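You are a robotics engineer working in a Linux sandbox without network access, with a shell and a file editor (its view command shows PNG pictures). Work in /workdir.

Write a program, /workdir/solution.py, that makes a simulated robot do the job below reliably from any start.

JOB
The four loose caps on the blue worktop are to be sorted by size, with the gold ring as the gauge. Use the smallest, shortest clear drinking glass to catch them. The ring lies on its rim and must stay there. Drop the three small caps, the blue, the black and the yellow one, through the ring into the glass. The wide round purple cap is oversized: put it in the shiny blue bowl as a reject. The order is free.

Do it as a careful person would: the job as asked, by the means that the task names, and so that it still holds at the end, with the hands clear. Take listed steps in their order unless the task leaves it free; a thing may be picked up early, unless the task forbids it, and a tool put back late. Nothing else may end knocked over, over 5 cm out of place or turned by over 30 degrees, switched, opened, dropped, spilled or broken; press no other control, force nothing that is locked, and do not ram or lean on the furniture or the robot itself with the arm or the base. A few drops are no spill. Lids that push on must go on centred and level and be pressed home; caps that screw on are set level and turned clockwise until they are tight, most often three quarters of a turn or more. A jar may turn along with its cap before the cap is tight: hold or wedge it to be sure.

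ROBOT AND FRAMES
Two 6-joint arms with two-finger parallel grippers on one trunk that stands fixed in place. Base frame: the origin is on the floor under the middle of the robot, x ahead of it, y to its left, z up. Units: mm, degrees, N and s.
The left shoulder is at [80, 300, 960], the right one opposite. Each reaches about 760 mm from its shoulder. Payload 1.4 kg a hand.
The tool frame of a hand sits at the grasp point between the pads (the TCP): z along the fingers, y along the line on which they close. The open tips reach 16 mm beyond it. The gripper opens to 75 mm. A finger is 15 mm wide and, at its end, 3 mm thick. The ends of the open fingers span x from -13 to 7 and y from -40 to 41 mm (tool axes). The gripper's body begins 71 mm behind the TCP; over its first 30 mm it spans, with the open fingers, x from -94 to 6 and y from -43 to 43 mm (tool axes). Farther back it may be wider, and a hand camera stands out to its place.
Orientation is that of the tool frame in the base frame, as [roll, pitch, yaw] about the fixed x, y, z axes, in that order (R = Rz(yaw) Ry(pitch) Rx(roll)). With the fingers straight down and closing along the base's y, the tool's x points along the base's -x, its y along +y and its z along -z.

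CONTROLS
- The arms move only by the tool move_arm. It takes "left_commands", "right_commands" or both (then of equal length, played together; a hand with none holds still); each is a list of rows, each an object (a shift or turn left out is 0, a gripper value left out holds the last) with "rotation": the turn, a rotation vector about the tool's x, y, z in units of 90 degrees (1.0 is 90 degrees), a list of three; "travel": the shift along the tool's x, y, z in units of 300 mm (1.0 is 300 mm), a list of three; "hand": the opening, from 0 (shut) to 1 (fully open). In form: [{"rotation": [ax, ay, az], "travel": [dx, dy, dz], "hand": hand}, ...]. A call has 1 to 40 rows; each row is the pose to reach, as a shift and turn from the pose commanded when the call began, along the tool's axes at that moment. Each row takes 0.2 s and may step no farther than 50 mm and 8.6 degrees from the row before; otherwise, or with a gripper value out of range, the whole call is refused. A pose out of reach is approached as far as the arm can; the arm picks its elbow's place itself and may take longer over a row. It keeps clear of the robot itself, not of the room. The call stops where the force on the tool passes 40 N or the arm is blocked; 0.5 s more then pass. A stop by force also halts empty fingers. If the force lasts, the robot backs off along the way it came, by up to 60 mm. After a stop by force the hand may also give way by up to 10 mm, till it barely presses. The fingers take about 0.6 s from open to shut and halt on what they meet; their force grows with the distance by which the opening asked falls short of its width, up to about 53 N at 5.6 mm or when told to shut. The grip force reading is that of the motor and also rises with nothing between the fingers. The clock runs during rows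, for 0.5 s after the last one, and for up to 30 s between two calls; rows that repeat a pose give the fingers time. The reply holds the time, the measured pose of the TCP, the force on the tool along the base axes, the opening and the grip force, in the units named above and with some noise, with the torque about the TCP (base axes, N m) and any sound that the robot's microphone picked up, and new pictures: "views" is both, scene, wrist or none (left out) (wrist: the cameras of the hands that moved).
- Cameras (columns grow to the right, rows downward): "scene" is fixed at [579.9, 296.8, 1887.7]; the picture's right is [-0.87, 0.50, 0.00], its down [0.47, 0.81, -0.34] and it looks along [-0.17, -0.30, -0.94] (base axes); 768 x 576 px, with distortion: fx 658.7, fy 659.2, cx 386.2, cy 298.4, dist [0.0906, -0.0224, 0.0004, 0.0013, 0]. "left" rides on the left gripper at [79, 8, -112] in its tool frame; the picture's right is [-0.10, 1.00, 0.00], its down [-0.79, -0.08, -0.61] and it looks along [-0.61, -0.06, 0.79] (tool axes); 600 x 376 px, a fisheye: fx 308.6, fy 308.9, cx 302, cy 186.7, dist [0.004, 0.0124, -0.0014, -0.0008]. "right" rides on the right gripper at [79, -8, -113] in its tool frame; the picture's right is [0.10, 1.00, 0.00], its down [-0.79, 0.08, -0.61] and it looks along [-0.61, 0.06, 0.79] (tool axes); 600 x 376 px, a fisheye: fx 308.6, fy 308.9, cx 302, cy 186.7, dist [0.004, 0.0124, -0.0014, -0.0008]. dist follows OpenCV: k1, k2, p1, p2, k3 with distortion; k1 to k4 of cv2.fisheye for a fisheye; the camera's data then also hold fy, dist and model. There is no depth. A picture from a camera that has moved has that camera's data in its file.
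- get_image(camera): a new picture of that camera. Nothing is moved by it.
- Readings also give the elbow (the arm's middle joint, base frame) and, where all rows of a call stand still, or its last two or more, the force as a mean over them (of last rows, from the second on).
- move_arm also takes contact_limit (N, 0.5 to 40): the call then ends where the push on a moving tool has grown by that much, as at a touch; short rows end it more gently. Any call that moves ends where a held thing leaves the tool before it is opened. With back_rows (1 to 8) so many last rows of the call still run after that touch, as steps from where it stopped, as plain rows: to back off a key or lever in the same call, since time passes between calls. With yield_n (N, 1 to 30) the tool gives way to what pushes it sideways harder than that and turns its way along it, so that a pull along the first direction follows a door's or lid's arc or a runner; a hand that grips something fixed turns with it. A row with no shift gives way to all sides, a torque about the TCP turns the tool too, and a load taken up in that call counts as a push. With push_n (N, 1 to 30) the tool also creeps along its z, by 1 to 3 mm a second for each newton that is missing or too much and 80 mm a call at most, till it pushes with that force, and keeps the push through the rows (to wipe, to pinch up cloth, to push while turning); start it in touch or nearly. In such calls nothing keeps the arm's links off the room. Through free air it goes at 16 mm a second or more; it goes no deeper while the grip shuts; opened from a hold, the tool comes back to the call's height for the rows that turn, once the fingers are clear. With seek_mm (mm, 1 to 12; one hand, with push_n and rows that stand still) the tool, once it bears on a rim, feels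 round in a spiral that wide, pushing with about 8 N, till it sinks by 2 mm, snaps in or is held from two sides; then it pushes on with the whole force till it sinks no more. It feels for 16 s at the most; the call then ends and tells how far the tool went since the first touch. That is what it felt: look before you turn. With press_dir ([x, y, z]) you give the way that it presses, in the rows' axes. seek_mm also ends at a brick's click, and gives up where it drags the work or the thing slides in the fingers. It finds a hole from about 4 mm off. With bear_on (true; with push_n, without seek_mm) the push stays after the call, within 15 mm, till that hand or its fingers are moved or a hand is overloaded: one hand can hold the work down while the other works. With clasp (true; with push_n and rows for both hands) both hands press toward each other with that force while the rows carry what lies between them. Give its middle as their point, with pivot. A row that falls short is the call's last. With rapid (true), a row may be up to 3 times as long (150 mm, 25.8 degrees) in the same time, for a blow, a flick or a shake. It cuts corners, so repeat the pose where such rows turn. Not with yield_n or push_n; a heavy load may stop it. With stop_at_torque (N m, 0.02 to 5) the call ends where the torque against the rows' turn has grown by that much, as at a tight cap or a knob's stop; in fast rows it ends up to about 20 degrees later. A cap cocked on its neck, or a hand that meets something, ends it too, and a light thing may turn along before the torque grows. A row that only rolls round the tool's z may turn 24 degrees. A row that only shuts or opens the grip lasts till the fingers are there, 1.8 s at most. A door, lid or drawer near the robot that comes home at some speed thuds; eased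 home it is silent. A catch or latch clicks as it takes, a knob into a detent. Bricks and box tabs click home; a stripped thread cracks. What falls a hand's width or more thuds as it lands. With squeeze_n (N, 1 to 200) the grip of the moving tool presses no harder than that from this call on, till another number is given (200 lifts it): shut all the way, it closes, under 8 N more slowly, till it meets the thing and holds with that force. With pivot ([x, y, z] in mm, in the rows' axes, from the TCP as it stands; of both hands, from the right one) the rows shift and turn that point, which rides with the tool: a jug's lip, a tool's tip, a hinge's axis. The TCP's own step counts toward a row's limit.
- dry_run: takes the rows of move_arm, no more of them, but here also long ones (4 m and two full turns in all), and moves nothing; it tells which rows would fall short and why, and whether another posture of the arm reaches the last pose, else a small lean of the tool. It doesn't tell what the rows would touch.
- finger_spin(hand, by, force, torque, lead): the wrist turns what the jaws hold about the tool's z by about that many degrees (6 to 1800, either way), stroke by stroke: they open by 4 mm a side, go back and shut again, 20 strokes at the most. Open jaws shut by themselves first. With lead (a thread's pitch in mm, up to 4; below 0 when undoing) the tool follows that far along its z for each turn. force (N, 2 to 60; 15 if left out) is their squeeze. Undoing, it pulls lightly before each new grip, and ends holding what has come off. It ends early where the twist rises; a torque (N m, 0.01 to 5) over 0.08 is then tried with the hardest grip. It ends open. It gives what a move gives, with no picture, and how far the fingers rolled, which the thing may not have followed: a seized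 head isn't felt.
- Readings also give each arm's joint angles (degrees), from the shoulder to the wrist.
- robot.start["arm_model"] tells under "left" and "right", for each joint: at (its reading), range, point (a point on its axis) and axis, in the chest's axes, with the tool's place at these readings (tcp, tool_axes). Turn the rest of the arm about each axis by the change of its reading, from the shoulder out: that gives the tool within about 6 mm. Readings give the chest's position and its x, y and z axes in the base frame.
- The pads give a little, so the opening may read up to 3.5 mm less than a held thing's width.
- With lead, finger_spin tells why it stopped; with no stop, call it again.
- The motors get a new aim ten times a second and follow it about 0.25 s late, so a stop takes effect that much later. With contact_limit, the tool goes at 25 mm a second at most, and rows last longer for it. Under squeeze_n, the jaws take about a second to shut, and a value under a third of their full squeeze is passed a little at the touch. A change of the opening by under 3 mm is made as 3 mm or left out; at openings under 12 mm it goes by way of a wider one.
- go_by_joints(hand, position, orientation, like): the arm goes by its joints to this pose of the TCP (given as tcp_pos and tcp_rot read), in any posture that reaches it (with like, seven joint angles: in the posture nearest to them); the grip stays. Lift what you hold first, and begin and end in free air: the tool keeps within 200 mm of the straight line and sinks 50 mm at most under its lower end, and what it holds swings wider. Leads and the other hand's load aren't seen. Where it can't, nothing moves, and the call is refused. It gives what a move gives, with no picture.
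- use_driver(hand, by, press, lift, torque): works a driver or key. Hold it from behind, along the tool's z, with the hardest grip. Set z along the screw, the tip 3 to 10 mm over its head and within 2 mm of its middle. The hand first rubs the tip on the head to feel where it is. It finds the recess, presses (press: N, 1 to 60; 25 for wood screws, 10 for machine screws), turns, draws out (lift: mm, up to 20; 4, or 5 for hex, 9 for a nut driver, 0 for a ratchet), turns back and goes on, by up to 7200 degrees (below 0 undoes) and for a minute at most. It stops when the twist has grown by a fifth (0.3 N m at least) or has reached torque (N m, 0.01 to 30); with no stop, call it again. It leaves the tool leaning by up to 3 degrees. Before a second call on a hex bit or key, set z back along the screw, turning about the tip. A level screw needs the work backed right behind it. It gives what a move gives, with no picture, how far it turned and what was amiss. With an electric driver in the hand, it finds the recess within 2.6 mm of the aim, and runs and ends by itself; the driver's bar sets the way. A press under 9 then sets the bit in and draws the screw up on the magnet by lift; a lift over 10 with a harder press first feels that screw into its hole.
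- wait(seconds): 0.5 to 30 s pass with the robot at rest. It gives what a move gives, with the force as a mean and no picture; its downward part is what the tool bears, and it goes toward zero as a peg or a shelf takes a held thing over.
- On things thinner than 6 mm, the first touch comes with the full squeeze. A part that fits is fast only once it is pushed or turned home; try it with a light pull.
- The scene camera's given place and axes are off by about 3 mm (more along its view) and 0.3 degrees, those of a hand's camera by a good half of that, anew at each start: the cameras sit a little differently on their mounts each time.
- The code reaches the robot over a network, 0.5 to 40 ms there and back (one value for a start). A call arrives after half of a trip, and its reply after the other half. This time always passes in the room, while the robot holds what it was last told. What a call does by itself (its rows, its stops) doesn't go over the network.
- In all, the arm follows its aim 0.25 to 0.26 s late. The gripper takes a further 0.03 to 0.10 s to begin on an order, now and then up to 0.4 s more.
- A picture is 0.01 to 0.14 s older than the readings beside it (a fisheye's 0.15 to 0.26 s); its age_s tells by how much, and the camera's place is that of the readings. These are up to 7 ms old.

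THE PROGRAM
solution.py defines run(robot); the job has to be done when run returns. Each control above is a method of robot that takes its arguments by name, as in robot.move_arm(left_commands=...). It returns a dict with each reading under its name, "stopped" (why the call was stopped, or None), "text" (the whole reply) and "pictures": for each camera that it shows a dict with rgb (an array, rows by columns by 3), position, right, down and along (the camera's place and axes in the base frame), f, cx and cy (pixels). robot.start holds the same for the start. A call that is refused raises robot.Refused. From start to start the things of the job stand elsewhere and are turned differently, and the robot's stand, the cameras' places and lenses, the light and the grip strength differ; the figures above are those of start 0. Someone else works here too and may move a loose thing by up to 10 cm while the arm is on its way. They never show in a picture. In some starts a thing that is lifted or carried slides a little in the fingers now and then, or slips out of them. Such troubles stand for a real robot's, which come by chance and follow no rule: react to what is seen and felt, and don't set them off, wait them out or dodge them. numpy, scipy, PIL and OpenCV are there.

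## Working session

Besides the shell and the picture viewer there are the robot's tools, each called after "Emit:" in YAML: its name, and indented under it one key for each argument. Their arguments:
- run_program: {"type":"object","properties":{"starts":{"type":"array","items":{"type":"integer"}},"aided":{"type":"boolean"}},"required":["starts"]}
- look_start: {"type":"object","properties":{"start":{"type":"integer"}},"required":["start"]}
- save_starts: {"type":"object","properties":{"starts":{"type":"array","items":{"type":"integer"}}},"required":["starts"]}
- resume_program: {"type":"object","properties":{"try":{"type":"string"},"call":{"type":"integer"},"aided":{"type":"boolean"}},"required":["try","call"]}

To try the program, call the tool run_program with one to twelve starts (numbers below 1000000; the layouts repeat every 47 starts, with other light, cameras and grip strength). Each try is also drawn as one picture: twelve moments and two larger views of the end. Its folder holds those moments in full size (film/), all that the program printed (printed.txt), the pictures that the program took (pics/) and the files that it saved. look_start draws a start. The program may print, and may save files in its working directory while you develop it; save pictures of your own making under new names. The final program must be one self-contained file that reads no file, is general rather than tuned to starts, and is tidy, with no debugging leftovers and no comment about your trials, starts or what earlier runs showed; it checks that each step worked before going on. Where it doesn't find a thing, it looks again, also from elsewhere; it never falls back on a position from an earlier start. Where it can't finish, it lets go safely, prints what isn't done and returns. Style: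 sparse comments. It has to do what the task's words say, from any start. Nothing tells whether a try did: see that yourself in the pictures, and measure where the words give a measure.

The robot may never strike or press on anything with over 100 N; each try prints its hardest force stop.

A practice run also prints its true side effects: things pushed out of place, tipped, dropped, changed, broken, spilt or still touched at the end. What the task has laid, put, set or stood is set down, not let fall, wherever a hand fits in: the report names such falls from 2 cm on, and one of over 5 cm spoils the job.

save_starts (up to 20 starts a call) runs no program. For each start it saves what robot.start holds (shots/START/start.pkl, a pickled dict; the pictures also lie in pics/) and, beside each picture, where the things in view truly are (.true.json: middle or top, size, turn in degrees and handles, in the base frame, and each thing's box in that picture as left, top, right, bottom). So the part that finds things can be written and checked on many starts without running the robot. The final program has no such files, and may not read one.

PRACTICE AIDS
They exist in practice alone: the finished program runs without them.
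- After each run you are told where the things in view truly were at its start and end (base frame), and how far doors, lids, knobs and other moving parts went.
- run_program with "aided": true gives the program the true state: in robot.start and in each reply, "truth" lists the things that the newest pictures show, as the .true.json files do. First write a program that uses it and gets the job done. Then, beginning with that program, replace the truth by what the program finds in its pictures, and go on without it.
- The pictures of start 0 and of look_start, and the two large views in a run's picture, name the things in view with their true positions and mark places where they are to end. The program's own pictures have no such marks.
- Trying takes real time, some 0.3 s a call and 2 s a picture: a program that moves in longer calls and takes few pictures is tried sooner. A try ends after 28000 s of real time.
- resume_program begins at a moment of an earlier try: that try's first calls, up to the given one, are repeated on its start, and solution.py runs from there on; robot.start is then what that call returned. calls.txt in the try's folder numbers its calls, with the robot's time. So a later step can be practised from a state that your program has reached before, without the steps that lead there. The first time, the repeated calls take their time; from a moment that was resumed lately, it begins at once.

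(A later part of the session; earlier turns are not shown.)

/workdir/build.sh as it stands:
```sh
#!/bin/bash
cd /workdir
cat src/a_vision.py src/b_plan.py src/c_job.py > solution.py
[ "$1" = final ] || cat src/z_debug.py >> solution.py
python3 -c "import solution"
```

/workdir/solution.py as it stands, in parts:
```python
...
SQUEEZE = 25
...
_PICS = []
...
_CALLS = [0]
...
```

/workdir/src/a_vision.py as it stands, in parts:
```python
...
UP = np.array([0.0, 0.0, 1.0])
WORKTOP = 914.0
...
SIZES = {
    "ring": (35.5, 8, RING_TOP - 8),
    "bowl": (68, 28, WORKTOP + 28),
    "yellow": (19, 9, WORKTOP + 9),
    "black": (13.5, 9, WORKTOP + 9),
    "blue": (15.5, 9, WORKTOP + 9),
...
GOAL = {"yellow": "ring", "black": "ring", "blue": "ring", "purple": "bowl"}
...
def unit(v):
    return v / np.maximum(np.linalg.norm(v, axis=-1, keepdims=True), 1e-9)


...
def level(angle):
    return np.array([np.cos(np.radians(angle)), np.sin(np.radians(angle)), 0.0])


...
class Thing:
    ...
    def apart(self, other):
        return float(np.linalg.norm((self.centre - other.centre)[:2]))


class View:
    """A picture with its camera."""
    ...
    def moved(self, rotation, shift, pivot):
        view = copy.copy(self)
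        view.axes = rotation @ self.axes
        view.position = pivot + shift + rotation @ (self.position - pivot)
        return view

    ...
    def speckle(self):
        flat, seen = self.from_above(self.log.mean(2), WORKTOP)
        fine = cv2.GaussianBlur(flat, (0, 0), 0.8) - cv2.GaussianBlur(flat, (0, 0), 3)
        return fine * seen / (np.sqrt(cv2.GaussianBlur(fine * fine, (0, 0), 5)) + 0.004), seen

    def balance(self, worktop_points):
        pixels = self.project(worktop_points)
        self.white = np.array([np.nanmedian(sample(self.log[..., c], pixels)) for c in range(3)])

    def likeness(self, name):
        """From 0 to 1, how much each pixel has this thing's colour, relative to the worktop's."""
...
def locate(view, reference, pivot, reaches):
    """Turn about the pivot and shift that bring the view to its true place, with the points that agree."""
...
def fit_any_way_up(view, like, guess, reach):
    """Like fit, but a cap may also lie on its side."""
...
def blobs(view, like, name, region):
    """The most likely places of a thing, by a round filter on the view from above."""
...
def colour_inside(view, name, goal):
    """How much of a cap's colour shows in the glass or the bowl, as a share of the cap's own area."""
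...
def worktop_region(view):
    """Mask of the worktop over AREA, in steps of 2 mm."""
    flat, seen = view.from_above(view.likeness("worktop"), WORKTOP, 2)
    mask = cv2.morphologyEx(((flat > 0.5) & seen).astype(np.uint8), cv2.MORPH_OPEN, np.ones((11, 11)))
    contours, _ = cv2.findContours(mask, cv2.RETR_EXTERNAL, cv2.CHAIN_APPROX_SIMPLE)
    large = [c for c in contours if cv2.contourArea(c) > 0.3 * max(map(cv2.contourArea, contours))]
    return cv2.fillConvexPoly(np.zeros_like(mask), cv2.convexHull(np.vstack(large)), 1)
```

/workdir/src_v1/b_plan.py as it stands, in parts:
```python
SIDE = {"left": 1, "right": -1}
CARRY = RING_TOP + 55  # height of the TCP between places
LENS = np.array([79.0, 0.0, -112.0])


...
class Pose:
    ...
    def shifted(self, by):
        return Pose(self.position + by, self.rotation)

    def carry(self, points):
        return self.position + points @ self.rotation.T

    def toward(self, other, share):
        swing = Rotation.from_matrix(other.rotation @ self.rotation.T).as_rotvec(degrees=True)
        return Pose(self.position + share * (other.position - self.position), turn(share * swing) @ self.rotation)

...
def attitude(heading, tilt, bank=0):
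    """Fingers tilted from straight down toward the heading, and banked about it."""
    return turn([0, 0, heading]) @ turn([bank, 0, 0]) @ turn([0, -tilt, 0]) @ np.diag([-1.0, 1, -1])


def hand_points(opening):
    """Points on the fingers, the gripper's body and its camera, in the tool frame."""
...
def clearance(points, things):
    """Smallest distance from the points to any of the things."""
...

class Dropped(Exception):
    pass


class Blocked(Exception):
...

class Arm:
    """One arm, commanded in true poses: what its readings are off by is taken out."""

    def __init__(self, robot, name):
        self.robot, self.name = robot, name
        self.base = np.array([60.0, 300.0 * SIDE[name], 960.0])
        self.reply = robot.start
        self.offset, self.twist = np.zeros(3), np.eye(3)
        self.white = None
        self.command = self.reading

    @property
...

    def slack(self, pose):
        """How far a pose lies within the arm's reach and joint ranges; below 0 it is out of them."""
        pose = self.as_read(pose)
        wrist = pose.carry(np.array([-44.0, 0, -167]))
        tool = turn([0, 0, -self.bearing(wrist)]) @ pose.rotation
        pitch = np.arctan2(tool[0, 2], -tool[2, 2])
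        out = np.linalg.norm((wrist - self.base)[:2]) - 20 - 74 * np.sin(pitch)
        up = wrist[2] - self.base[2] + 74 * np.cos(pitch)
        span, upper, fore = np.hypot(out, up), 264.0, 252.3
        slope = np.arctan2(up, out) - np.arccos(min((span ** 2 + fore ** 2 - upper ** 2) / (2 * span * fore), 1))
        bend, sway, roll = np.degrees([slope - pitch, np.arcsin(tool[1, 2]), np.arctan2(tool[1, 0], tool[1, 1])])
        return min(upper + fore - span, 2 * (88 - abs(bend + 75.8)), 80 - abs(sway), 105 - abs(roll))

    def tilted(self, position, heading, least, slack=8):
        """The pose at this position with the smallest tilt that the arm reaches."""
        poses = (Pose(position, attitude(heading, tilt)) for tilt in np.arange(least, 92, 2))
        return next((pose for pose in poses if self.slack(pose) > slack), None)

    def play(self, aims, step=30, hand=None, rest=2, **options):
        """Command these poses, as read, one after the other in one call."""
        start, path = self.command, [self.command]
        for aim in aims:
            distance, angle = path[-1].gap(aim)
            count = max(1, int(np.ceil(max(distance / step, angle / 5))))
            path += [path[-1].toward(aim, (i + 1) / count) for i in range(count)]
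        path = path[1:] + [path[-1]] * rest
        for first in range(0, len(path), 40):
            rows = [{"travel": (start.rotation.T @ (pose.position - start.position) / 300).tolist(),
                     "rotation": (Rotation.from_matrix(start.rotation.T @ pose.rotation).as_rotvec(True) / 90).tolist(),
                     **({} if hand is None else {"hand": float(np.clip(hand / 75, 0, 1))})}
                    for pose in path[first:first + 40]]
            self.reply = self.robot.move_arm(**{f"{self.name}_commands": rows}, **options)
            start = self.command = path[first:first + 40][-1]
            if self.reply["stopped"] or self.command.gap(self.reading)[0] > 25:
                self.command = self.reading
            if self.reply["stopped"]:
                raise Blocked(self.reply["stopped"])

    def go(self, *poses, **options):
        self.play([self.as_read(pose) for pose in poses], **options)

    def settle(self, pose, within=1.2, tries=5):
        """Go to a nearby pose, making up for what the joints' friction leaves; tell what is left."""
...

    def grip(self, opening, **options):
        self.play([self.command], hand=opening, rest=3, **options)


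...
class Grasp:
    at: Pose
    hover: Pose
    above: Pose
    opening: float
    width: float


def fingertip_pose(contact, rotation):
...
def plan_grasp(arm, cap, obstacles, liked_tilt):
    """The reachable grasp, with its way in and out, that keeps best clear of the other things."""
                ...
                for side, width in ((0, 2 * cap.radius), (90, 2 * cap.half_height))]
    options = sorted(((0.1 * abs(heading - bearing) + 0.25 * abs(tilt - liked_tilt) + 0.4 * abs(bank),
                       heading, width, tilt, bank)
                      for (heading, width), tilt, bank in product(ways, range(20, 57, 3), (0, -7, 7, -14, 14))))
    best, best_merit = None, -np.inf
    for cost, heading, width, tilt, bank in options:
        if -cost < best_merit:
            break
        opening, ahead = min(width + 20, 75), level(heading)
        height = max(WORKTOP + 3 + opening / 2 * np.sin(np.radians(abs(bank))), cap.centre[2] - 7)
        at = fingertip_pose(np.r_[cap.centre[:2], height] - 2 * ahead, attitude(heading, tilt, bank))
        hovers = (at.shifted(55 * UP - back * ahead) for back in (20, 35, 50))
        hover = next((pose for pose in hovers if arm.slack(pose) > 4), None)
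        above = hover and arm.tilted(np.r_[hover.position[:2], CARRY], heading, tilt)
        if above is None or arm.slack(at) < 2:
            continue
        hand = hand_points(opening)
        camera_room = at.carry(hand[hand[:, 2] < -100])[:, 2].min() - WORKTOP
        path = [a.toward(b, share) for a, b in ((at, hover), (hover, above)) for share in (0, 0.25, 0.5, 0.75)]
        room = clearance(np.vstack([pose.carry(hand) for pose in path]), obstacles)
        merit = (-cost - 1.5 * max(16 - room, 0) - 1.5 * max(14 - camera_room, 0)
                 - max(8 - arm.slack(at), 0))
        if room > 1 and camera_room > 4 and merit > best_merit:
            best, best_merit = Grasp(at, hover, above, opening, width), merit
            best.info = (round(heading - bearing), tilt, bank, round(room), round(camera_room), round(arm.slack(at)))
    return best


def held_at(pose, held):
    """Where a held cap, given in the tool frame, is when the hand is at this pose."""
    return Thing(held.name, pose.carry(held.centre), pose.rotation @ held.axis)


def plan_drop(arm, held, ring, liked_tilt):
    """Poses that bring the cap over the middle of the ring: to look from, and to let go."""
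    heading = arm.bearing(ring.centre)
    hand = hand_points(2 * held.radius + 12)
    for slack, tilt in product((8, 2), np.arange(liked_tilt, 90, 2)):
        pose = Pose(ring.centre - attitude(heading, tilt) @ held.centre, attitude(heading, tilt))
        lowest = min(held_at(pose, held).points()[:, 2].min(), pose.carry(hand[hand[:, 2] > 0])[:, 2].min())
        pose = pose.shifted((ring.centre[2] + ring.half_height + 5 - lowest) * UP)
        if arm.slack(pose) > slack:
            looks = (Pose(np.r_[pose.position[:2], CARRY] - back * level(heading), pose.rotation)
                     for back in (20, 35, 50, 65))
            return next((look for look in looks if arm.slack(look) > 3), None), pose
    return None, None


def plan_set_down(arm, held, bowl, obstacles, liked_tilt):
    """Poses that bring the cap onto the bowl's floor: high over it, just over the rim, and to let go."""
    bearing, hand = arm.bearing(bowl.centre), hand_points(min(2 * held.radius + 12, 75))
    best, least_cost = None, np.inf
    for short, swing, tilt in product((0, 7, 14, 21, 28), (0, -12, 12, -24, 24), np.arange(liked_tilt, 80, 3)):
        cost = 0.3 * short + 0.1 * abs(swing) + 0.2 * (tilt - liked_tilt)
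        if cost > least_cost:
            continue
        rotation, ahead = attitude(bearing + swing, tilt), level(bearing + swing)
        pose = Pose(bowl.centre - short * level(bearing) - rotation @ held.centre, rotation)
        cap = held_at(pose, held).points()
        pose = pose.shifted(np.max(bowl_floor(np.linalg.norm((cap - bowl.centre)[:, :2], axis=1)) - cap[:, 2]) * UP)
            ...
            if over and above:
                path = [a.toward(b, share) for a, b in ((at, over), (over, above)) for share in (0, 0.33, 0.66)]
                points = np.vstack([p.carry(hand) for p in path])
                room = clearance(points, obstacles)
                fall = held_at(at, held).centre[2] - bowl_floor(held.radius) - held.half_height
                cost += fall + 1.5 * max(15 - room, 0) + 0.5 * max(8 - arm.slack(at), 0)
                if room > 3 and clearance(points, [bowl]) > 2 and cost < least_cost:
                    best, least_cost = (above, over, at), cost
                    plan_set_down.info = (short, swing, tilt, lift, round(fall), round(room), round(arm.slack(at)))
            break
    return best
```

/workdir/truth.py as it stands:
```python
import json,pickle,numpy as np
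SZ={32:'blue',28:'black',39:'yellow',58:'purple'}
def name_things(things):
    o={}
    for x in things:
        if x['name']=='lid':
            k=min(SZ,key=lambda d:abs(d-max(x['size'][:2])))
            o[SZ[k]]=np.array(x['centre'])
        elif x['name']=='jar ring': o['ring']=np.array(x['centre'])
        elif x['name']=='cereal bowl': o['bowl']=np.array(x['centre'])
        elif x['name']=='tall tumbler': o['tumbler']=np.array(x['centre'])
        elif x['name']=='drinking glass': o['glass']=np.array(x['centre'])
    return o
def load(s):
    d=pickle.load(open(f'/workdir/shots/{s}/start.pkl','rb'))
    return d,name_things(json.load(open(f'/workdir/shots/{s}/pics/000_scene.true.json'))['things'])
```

```bash
cd /workdir && python3 - <<'E'
s=open('src/b_plan.py').read()
a=s.index('class Dropped'); b=s.index('class Arm:')
s=s[:a]+'''class Trouble(Exception):
    """A step did not work."""


'''+s[b:]
s=s.replace('''        self.white = None
        self.command = self.reading
''','''        self.white = None  # the worktop's colour in this hand's camera, known once it has located itself
        self.held = None  # the cap in the fingers, in the tool frame
        self.command = self.reading
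''')
s=s.replace('''    def slack(self, pose):''','''    def distance(self, thing):
        return np.linalg.norm((thing.centre - self.base)[:2])

    def slack(self, pose):''')
a=s.index('    def tilted('); b=s.index('    def play(')
s=s[:a]+'''    def tilted(self, position, heading, least, slack=8):
        """The pose at this position with the smallest tilt that the arm reaches."""
        poses = (Pose(position, attitude(heading, tilt)) for tilt in np.arange(least, 92, 2))
        return next((pose for pose in poses if self.slack(pose) > slack), None)

    def viewpoint(self, point, swing=0):
        """A pose above everything from which the hand's camera sees this point past the fingers."""
        heading, liked = self.bearing(point) + swing, 14 if self.held else 22
        height = CARRY if self.held else CARRY + 20

        def cost(option):
            back, tilt, pose = option
            ray = unit(point - pose.carry(LENS)) @ pose.rotation
            off = abs(np.degrees(np.arctan2(-ray[0], ray[2])) - liked - 1)
            return off + 0.04 * back + 0.1 * abs(tilt - 36) + 10 * max(6 - self.slack(pose), 0)

        return min(((back, tilt, Pose(np.r_[point[:2], height] - back * level(heading), attitude(heading, tilt)))
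                    for back, tilt in product(range(0, 260, 15), range(18, 54, 2))), key=cost)[2]

'''+s[b:]
s=s.replace('''            if self.reply["stopped"]:
                raise Blocked(self.reply["stopped"])
''','''            self.check_hold()
            if self.reply["stopped"]:
                raise Trouble(self.reply["stopped"])

    def check_hold(self):
        if self.held and self.reply["stopped"]:
            self.reply = {**self.robot.wait(seconds=1.5), "stopped": self.reply["stopped"]}
        if self.held and self.opening < 2 * min(self.held.radius, self.held.half_height) - 6:
            self.held = None
            raise Trouble("it slipped out of the fingers")
''')
s=s.replace('''    def grip(self, opening, **options):
        self.play([self.command], hand=opening, rest=3, **options)
''','''    def close(self):
        self.play([self.command], hand=0, rest=3, squeeze_n=SQUEEZE)

    def let_go(self):
        self.held = None
        self.play([self.command], hand=self.opening + 13, rest=3)

    def rise(self):
        """Up and a little back, to the height for carrying."""
        pose = self.pose
        if pose.position[2] < CARRY - 15:
            heading = self.bearing(pose.position)
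            top = np.r_[pose.position[:2], CARRY] - 40 * level(heading)
            tilt = np.degrees(np.arccos(-pose.rotation[2, 2]))
            self.go(pose.shifted(40 * UP - 12 * level(heading)),
                    self.tilted(top, heading, tilt, 0) or Pose(top, pose.rotation), step=20)

    def withdraw(self):
        self.rise()
        self.go(Pose(np.array([300.0, 330.0 * SIDE[self.name], CARRY + 20]), attitude(0, 35)), step=40)
''')
s=s.replace("LENS = np.array([79.0, 0.0, -112.0])","LENS = np.array([79.0, 0.0, -112.0])\nSQUEEZE = 25")
s=s.replace('''    opening: float
    width: float
''','''    opening: float
    width: float
    tilt: float
''')
s=s.replace("Grasp(at, hover, above, opening, width), merit\n            best.info = (round(heading - bearing), tilt, bank, round(room), round(camera_room), round(arm.slack(at)))","Grasp(at, hover, above, opening, width, tilt), merit")
s=s.replace("opening, ahead = min(width + 20, 75), level(heading)","opening, ahead = min(width + 21, 75), level(heading)")
s=s.replace("height = max(WORKTOP + 3 + opening / 2 * np.sin(np.radians(abs(bank))), cap.centre[2] - 7)",
 "low = cap.centre[2] - 6 if cap.lying else cap.centre[2] + cap.half_height - 20\n        height = max(WORKTOP + 4 + opening / 2 * np.sin(np.radians(abs(bank))), low)")
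a=s.index('def plan_drop'); b=s.index('def plan_set_down')
s=s[:a]+'''def plan_drop(arm, ring, liked_tilt):
    """Poses that bring the held cap over the middle of the ring: high over it, close over it, and to let go."""
    heading, held = arm.bearing(ring.centre), arm.held
    hand = hand_points(2 * held.radius + 13)
    for slack, tilt in product((8, 2), np.arange(liked_tilt, 90, 2)):
        pose = Pose(ring.centre - attitude(heading, tilt) @ held.centre, attitude(heading, tilt))
        lowest = min(held_at(pose, held).points()[:, 2].min(), pose.carry(hand[hand[:, 2] > 0])[:, 2].min())
        at = pose.shifted((ring.centre[2] + ring.half_height + 6 - lowest) * UP)
        if arm.slack(at) > slack:
            above = at.shifted(32 * UP - 25 * level(heading))
            return above, at.toward(above, 0.45), at
    return None


'''+s[b:]
s=s.replace('''def plan_set_down(arm, held, bowl, obstacles, liked_tilt):
    """Poses that bring the cap onto the bowl's floor: high over it, just over the rim, and to let go."""
    bearing, hand = arm.bearing(bowl.centre), hand_points(min(2 * held.radius + 12, 75))
''','''def plan_set_down(arm, bowl, obstacles, liked_tilt):
    """Poses that bring the held cap onto the bowl's floor: high over it, just over the rim, and to let go."""
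    bearing, held = arm.bearing(bowl.centre), arm.held
    hand = hand_points(2 * held.radius + 13)
''')
s=s.replace("\n                    plan_set_down.info = (short, swing, tilt, lift, round(fall), round(room), round(arm.slack(at)))","")
open('src/b_plan.py','w').write(s)
E
cat > src/c_job.py <<'E'


LIKELY = {"ring": 0.6, "bowl": 0.38, "yellow": 0.6, "black": 0.65, "blue": 0.72, "purple": 0.62}
SEARCH = [("right", 600, -130), ("left", 600, 130), ("right", 620, -300), ("left", 620, 300),
          ("right", 540, 20), ("left", 540, -20)]
TRIES = 5


class Job:
    def __init__(self, robot):
        self.robot = robot
        self.arms = {name: Arm(robot, name) for name in SIDE}
        self.things = {}  # where each thing was last seen
        self.mistaken = []  # finds that a closer look did not bear out
        self.done = set()
        self.reference = self.region = None

    def scene(self):
        view = View(self.robot.get_image(camera="scene")["pictures"]["scene"])
        x, y = np.mgrid[520:760:8, -320:320:8]
        view.balance(np.dstack([x, y, np.full(x.shape, WORKTOP)]))
        if self.reference is None:
            self.reference, self.region = view.speckle()[0], worktop_region(view)
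        return view

    def look(self, arm):
        """A picture from the hand, which also brings what is known of its true pose up to date."""
        view = View(self.robot.get_image(camera=arm.name)["pictures"][arm.name])
        reading, pose = arm.reading, arm.pose
        view = view.moved(pose.rotation @ reading.rotation.T, arm.offset, reading.position)
        if arm.white is None:
            found = (locate(view, self.reference, pose.position, (30, 8, 4))
                     or locate(view, self.reference, pose.position, (50, 12, 4)))
        else:
            found = locate(view, self.reference, pose.position, (12, 4))
        if found:
            rotation, shift, points = found
            view = view.moved(rotation, shift, pose.position)
            view.balance(points)
            arm.offset, arm.twist = arm.offset + shift, reading.rotation.T @ rotation @ pose.rotation
            arm.white, view.located = view.white, True
        elif arm.white is not None:
            view.white = arm.white
        return view

    def detect(self, view, name):
        """The best find of a thing in a picture, or None."""
        like, known = view.likeness(name), self.things.get(name)
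        guesses = blobs(view, like, name, self.region) + ([known] if known else [])
        finds = [fit_any_way_up(view, like, guess, 7) for guess in guesses]
        near = known or self.things.get(GOAL.get(name))

        def merit(find):
            doubts = sum(wrong.name == name and wrong.apart(find) < 10 for wrong in self.mistaken)
            return find.score - 0.3 * doubts - (0.0005 * find.apart(near) if near else 0)

        others = [thing for thing in self.things.values() if thing.name != name and thing.name not in GOAL]
        finds = [find for find in finds if find.score > LIKELY[name] and merit(find) > LIKELY[name] - 0.15
                 and all(find.apart(other) > other.radius for other in others)]
        return max(finds, key=merit, default=None)

    def missing(self):
        held = [arm.held.name for arm in self.arms.values() if arm.held]
        return [name for name in SIZES if name not in (*self.things, *self.done, *held)]

    def survey(self):
        """Find the things from above; for those that don't show there, look from the hands."""
        view = self.scene()
        for name in [*self.things, *self.missing()]:
            find, known = self.detect(view, name), self.things.get(name)
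            if find and (not known or find.apart(known) < 15 or find.score > 0.88):
                self.things[name] = find
        for side, x, y in SEARCH:
            arm = self.arms[side]
            if self.missing() and not any(other.held for other in self.arms.values() if other is not arm):
                arm.go(arm.viewpoint(np.array([x, y, WORKTOP])), step=40)
                view = self.look(arm)
                for name in self.missing():
                    if view.located and (find := self.detect(view, name)):
                        self.things[name] = find
                if not arm.held:
                    arm.withdraw()

    def confirm(self, arm, name):
        """Look at a thing from the hand and tell where it is now."""
        known = self.things[name]
        for swing in (0, 14, -14):
            arm.go(arm.viewpoint(known.centre, swing), step=40)
            view = self.look(arm)
            if view.located and (find := self.detect(view, name)):
                self.things[name] = find
                if find.apart(known) < 25:
                    return find
                known = find
        self.mistaken.append(self.things.pop(name))
        raise Trouble(f"the {name} one is not where it was seen")

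    def obstacles(self, name):
        return [thing for thing in self.things.values() if thing.name != name]

    def pick(self, arm, name):
        cap, goal = self.confirm(arm, name), self.things[GOAL[name]]
        grasp = plan_grasp(arm, cap, self.obstacles(name), np.interp(arm.distance(goal), [640, 700], [44, 53]))
        if grasp is None:
            raise Trouble("there is no room to grip it")
        arm.go(grasp.above, grasp.hover, hand=grasp.opening)
        view = self.look(arm)
        seen = fit(view, view.likeness(name), cap, 6)
        if seen.score < 0.55 or seen.apart(cap) > 7:
            raise Trouble("it has moved")
        at = grasp.at.shifted(seen.centre - cap.centre)
        arm.go(at.toward(grasp.hover, 0.3), step=20)
        arm.settle(at.toward(grasp.hover, 0.15), within=2)
        arm.settle(at)
        pose = arm.pose
        arm.close()
        if abs(arm.opening - grasp.width) > 5:
            arm.play([arm.command], hand=grasp.opening, rest=3)
            arm.go(grasp.hover, grasp.above)
            raise Trouble("the grip missed it")
        arm.held = Thing(name, (seen.centre - pose.position) @ pose.rotation * [1, 0, 1], cap.axis @ pose.rotation)
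        del self.things[name]
        arm.go(grasp.hover, step=20, rest=0)
        arm.go(grasp.above)
        return grasp

    def deliver(self, arm, tilt):
        name = arm.held.name
        goal = self.confirm(arm, GOAL[name])
        poses = (plan_drop(arm, goal, tilt) if goal.name == "ring"
                 else plan_set_down(arm, goal, self.obstacles(goal.name), tilt))
        if poses is None:
            raise Trouble(f"the {goal.name} is out of reach")
        above, near, at = poses
        arm.go(above, near, step=20)
        view, pose = self.look(arm), arm.pose
        seen = fit(view, view.likeness(goal.name), goal, 8, np.eye(3), 30 if view.located else 2)
        if seen.score < 0.3 or seen.apart(goal) > 10:
            arm.go(above, step=20)
            raise Trouble(f"the {goal.name} has moved")
        expected = held_at(pose, arm.held)
        cap = fit(view, view.likeness(name), expected, 6, pose.rotation.T[[0, 2]], 2)
        slide = cap.centre - expected.centre if cap.score > 0.4 else np.zeros(3)
        at = at.shifted(seen.centre - goal.centre - slide)
        arm.settle(at.toward(near, 0.4), within=2)
        arm.settle(at)
        arm.let_go()
        arm.go(near, above, step=20)

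    def arrived(self, arm, name):
        goal = self.things[GOAL[name]]
        for swing in (0, 15):
            arm.go(arm.viewpoint(np.r_[goal.centre[:2], WORKTOP + 45], swing))
            if colour_inside(self.look(arm), name, goal) > 0.3:
                return True
        return False

    def sort(self, name, attempt):
        """One try at bringing a cap to its place."""
        ends = self.things[name], self.things[GOAL[name]]
        arms = sorted(self.arms.values(), key=lambda arm: sum(map(arm.distance, ends)))
        arm = arms[attempt == TRIES - 1]
        try:
            grasp = self.pick(arm, name)
            for _ in range(3):
                try:
                    self.deliver(arm, grasp.tilt)
                    break
                except Trouble as trouble:
                    if not arm.held:
                        raise
                    print(f"Trouble with the {name} cap: {trouble}")
                    arm.rise()
                    arm.go(grasp.above)
                    self.survey()
                    if GOAL[name] not in self.things:
                        break
            if arm.held:
                arm.go(grasp.above, grasp.hover, grasp.at.shifted(2 * UP), step=20)
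                arm.let_go()
            elif self.arrived(arm, name):
                self.done.add(name)
        except Trouble as trouble:
            print(f"Trouble with the {name} cap: {trouble}")
        arm.withdraw()

    def work(self):
        for arm in self.arms.values():
            arm.go(Pose(arm.pose.position + [-15, 0, 105], attitude(0, 5)), step=40, rest=0)
            arm.withdraw()
        tries = dict.fromkeys(GOAL, 0)
        while True:
            self.survey()
            ready = [name for name in GOAL
                     if name in self.things and GOAL[name] in self.things and tries[name] < TRIES]
            if not ready:
                break
            name = min(ready, key=tries.get)
            self.sort(name, tries[name])
            tries[name] += 1


def run(robot):
    job = Job(robot)
    job.work()
    left = [name for name in GOAL if name not in job.done]
    print("Not done: " + ", ".join(left) if left else "All four caps are sorted.")
E
cat > src/z_debug.py <<'E'


import pickle as _pk, builtins as _bi
np.set_printoptions(precision=1, suppress=True, linewidth=200)
_LOG = []; _TXT = []; _PICS = []; _CALLS = [0]; _MOVES = []; _VIEWS = {}; _DEPTH = [0]; _LAST = {}
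def print(*a):
    _TXT.append(' '.join(map(str, a)))
def _t(t): return t and f"{t.name} {t.centre} s={t.score:.2f}{' LYING '+str(t.axis) if t.lying else ''}"
_fit, _run, _init = fit, run, View.__init__
def _vinit(self, picture):
    _init(self, picture); self.index = len(_PICS); _PICS.append(picture)
View.__init__ = _vinit
def _rec(view, guess, out, kind):
    _LOG.append(dict(pic=view.index, name=guess.name, guess=guess.centre, axis=out.axis, out=out.centre, score=out.score, kind=kind))
def fit(view, like, guess, *a):
    out = _fit(view, like, guess, *a)
    if not _DEPTH[0]:
        _rec(view, guess, out, 'fit'); print('  fit', out.name, out.centre - guess.centre, f's={out.score:.2f}')
    return out
def _wrap(owner, name, after):
    f = owner[name] if isinstance(owner, dict) else getattr(owner, name)
    def g(*a, **k):
        _DEPTH[0] += name in ('detect',)
        try: out = f(*a, **k)
        finally: _DEPTH[0] -= name in ('detect',)
        after(out, *a); return out
    if isinstance(owner, dict): owner[name] = g
    else: setattr(owner, name, g)
def _tilt(p): return round(np.degrees(np.arccos(-p.rotation[2, 2])))
def _view(v): _VIEWS[v.index] = dict(position=v.position, axes=v.axes, white=v.white, located=v.located, call=_CALLS[0], truth=_LAST.get('truth'))
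def _looked(v, job, arm):
    _view(v); print(f'pic {v.index} call {_CALLS[0]} {arm.name} {"" if v.located else "NOT LOCATED"} n={_LAST.pop("n", 0)} off', arm.offset, 'at', arm.pose.position.round(), 'tilt', _tilt(arm.pose), 'w', arm.opening)
def _detected(t, job, view, name):
    if t: _rec(view, t, t, 'detect')
    k = job.things.get(name)
    if view.fisheye or not t or not k or k.apart(t) > 3: print('  detect', _t(t) or name + ' NONE', t.centre - k.centre if t and k else '')
_wrap(Job, 'look', _looked)
_wrap(Job, 'scene', lambda v, job: (_view(v), print(f'pic {v.index} call {_CALLS[0]} scene')))
_wrap(Job, 'detect', _detected)
_wrap(globals(), 'locate', lambda out, *a: out and _LAST.update(n=len(out[2])))
_wrap(globals(), 'colour_inside', lambda out, v, name, goal: (_rec(v, goal, Thing(name, goal.centre, score=out), 'inside'), print('  inside', name, round(out, 2))))
_wrap(globals(), 'plan_grasp', lambda g, arm, cap, obs, *a: print('  grasp', cap.name, g and (g.tilt, round(arm.slack(g.at)), round(clearance(g.at.carry(hand_points(g.opening)), obs)))))
for _n in ('plan_drop', 'plan_set_down'):
    _wrap(globals(), _n, lambda p, arm, goal, *a: print('  plan', p and (_tilt(p[-1]), round(arm.slack(p[-1])), held_at(p[-1], arm.held).centre - goal.centre)))
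_wrap(Arm, 'settle', lambda left, arm, pose, *a: print('  settled', arm.pose.position - pose.position, 'call', _CALLS[0]))
_wrap(Arm, 'close', lambda out, arm: print('  closed', arm.opening, arm.reply[arm.name + '_grip_force']))
_wrap(Arm, 'play', lambda out, arm, *a: _MOVES.append((arm.name, arm.command.position, arm.command.rotation, arm.reading.position, arm.reading.rotation, arm.reply[arm.name + '_joint angles'], arm.reply[arm.name + '_contact_force'], _CALLS[0])))
_SZ = {32: 'blue', 28: 'black', 39: 'yellow', 58: 'purple'}; _TRUE = {}
class _Spy:
    def __init__(s, r): s._r = r; s.start = r.start
    def __getattr__(s, k):
        f = getattr(s._r, k)
        if k == 'Refused': return f
        def g(**kw):
            r = f(**kw); _CALLS[0] += 1
            extra = [l for l in r['text'].split('\n') if l and not l.startswith(('left_', 'right_', 'chest', 'clock', 'taken', 'left joints', 'right joints'))]
            if extra: print('   <', _CALLS[0], k, extra, '>')
            if 'truth' in r and k == 'get_image':
                for t in r['truth']:
                    n = {'jar ring': 'ring', 'cereal bowl': 'bowl', 'drinking glass': 'glass', 'tall tumbler': 'tumbler'}.get(t['name'])
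                    if t['name'] == 'lid': n = _SZ[min(_SZ, key=lambda d: abs(d - max(t['size'])))]
                    if n and (n not in _TRUE or np.linalg.norm(np.subtract(_TRUE[n], t['centre'])) > 1.9):
                        _TRUE[n] = t['centre']; print('      TRUE', n, t['centre'], t.get('tilt'))
                _LAST['truth'] = dict(_TRUE)
            return r
        return g
def run(robot):
    try:
        _run(_Spy(robot))
    except Exception:
        import traceback; print(traceback.format_exc()); _bi.print('CRASH')
    finally:
        open('log.txt', 'w').write('\n'.join(_TXT) + '\n')
        _pk.dump(dict(pics=_PICS, fits=_LOG, views=_VIEWS, moves=_MOVES), open('log.pkl', 'wb'))
        _bi.print('\n'.join(t[:130] for t in _TXT if t.startswith(('Not done', 'All', 'Trouble'))))
E
cat > t_plan.py <<'E'
import sys,time
exec(open('src/a_vision.py').read()+open('src/b_plan.py').read())
from truth import load
class Rb: pass
tl=lambda p:round(np.degrees(np.arccos(-p.rotation[2,2])))
for s in map(int,sys.argv[1:]) if sys.argv[1:] else range(47):
    d,o=load(s); rb=Rb(); rb.start=d
    T={k:Thing(k,o[k].astype(float)) for k in SIZES}
    arms={h:Arm(rb,h) for h in SIDE}; line=f'{s} '; t0=time.time()
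    for k in GOAL:
        cap=T.pop(k); arm=arms['left' if k=='purple' else 'right']; goal=T[GOAL[k]]; arm.held=None
        g=plan_grasp(arm,cap,list(T.values()),np.interp(arm.distance(goal), [640, 700], [44, 53]))
        if g is None: line+=f'{k} NONE '; continue
        vp=arm.viewpoint(cap.centre)
        line+=f'{k[:3]} {g.tilt} r{round(clearance(g.at.carry(hand_points(g.opening)),T.values()))} v{tl(vp)},{round(np.linalg.norm((vp.position-cap.centre)[:2]))} '
        arm.held=Thing(k,g.at.rotation.T@(cap.centre-g.at.position),g.at.rotation.T@UP)
        vp=arm.viewpoint(goal.centre)
        if k=='purple':
            p=plan_set_down(arm,goal,[T['ring']],g.tilt); line+=f'set {p and (tl(p[-1]),(held_at(p[-1],arm.held).centre-goal.centre).round())} v{tl(vp)},{round(np.linalg.norm((vp.position-goal.centre)[:2]))}'
        elif k=='yellow':
            p=plan_drop(arm,goal,g.tilt); line+=f'drop {p and (tl(p[-1]),[round(arm.slack(q)) for q in p])} v{tl(vp)},{round(np.linalg.norm((vp.position-goal.centre)[:2]))} '
    print(line.replace(', ',',').replace('array',''),round(time.time()-t0,1))
E
./build.sh && python3 t_plan.py 0 1 2 3 4 9 17 18 21 26 30 35 38 45
```

```text
0 yel 44 r24 v22,135 drop (44,[58,60,61]) v38,0 bla 44 r23 v20,120 blu 44 r23 v26,150 pur 44 r37 v22,120 set (44,([ 0., 0.,-1.])) v28,60 0.2
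1 yel 44 r24 v24,135 drop (44,[10,10,9]) v46,15 bla 44 r45 v24,135 blu 44 r38 v28,165 pur 44 r35 v26,135 set (44,([ 0., 0.,-1.])) v36,90 0.2
2 yel 44 r24 v28,165 drop (56,[18,16,14]) v52,45 bla 44 r56 v26,150 blu 47 r52 v32,195 pur 44 r35 v28,150 set (44,([ 0., 0.,-1.])) v40,105 0.2
3 yel 44 r22 v24,135 drop (44,[48,49,50]) v44,15 bla 44 r41 v22,135 blu 44 r41 v28,165 pur 47 r41 v26,135 set (53,([0.,0.,2.])) v44,120 0.2
4 yel 44 r24 v24,135 drop (44,[20,20,20]) v44,15 bla 44 r55 v24,135 blu 44 r77 v28,165 pur 50 r18 v26,135 set (56,([0.,0.,6.])) v44,135 0.4
9 yel 50 r21 v24,135 drop (68,[20,17,13]) v52,105 bla 50 r59 v22,135 blu 50 r159 v28,165 pur 44 r39 v26,135 set (44,([ 0., 0.,-1.])) v28,60 0.2
17 yel 44 r24 v28,165 drop (46,[16,16,15]) v48,15 bla 44 r55 v26,150 blu 47 r61 v32,195 pur 44 r25 v28,150 set (44,([ 0., 0.,-1.])) v36,90 0.2
18 yel 47 r22 v24,135 drop (61,[15,13,10]) v52,75 bla 47 r58 v22,135 blu 47 r125 v28,165 pur 47 r16 v26,135 set (47,([ 0., 0.,-1.])) v28,60 0.4
21 yel 44 r26 v26,150 drop (44,[26,27,27]) v44,15 bla 44 r17 v24,135 blu 44 r18 v30,180 pur 44 r55 v26,135 set (47,([0.,0.,1.])) v42,120 0.4
26 yel 44 r22 v28,165 drop (44,[18,19,18]) v44,15 bla 44 r58 v26,150 blu 44 r67 v32,195 pur 53 r20 v30,165 set (62,([ 0., 0.,11.])) v46,150 0.5
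30 yel 44 r22 v28,165 drop (50,[13,13,12]) v52,30 bla 44 r30 v26,150 blu 47 r19 v32,195 pur 53 r71 v30,165 set (68,([ 0., 0.,18.])) v48,165 0.4
35 yel 44 r24 v24,135 drop (44,[37,38,38]) v44,15 bla 44 r17 v24,135 blu 44 r22 v28,165 pur 50 r66 v26,135 set (53,([0.,0.,1.])) v44,135 0.2
38 yel 50 r26 v26,150 drop (68,[22,19,15]) v52,105 bla 50 r54 v24,135 blu 50 r89 v30,180 pur 44 r62 v26,135 set (44,([ 0., 0.,-1.])) v32,75 0.2
45 yel 44 r24 v24,135 drop (44,[38,39,40]) v44,15 bla 44 r55 v24,135 blu 44 r76 v28,165 pur 32 r17 v26,135 set (32,([0.,0.,2.])) v32,75 1.5
```

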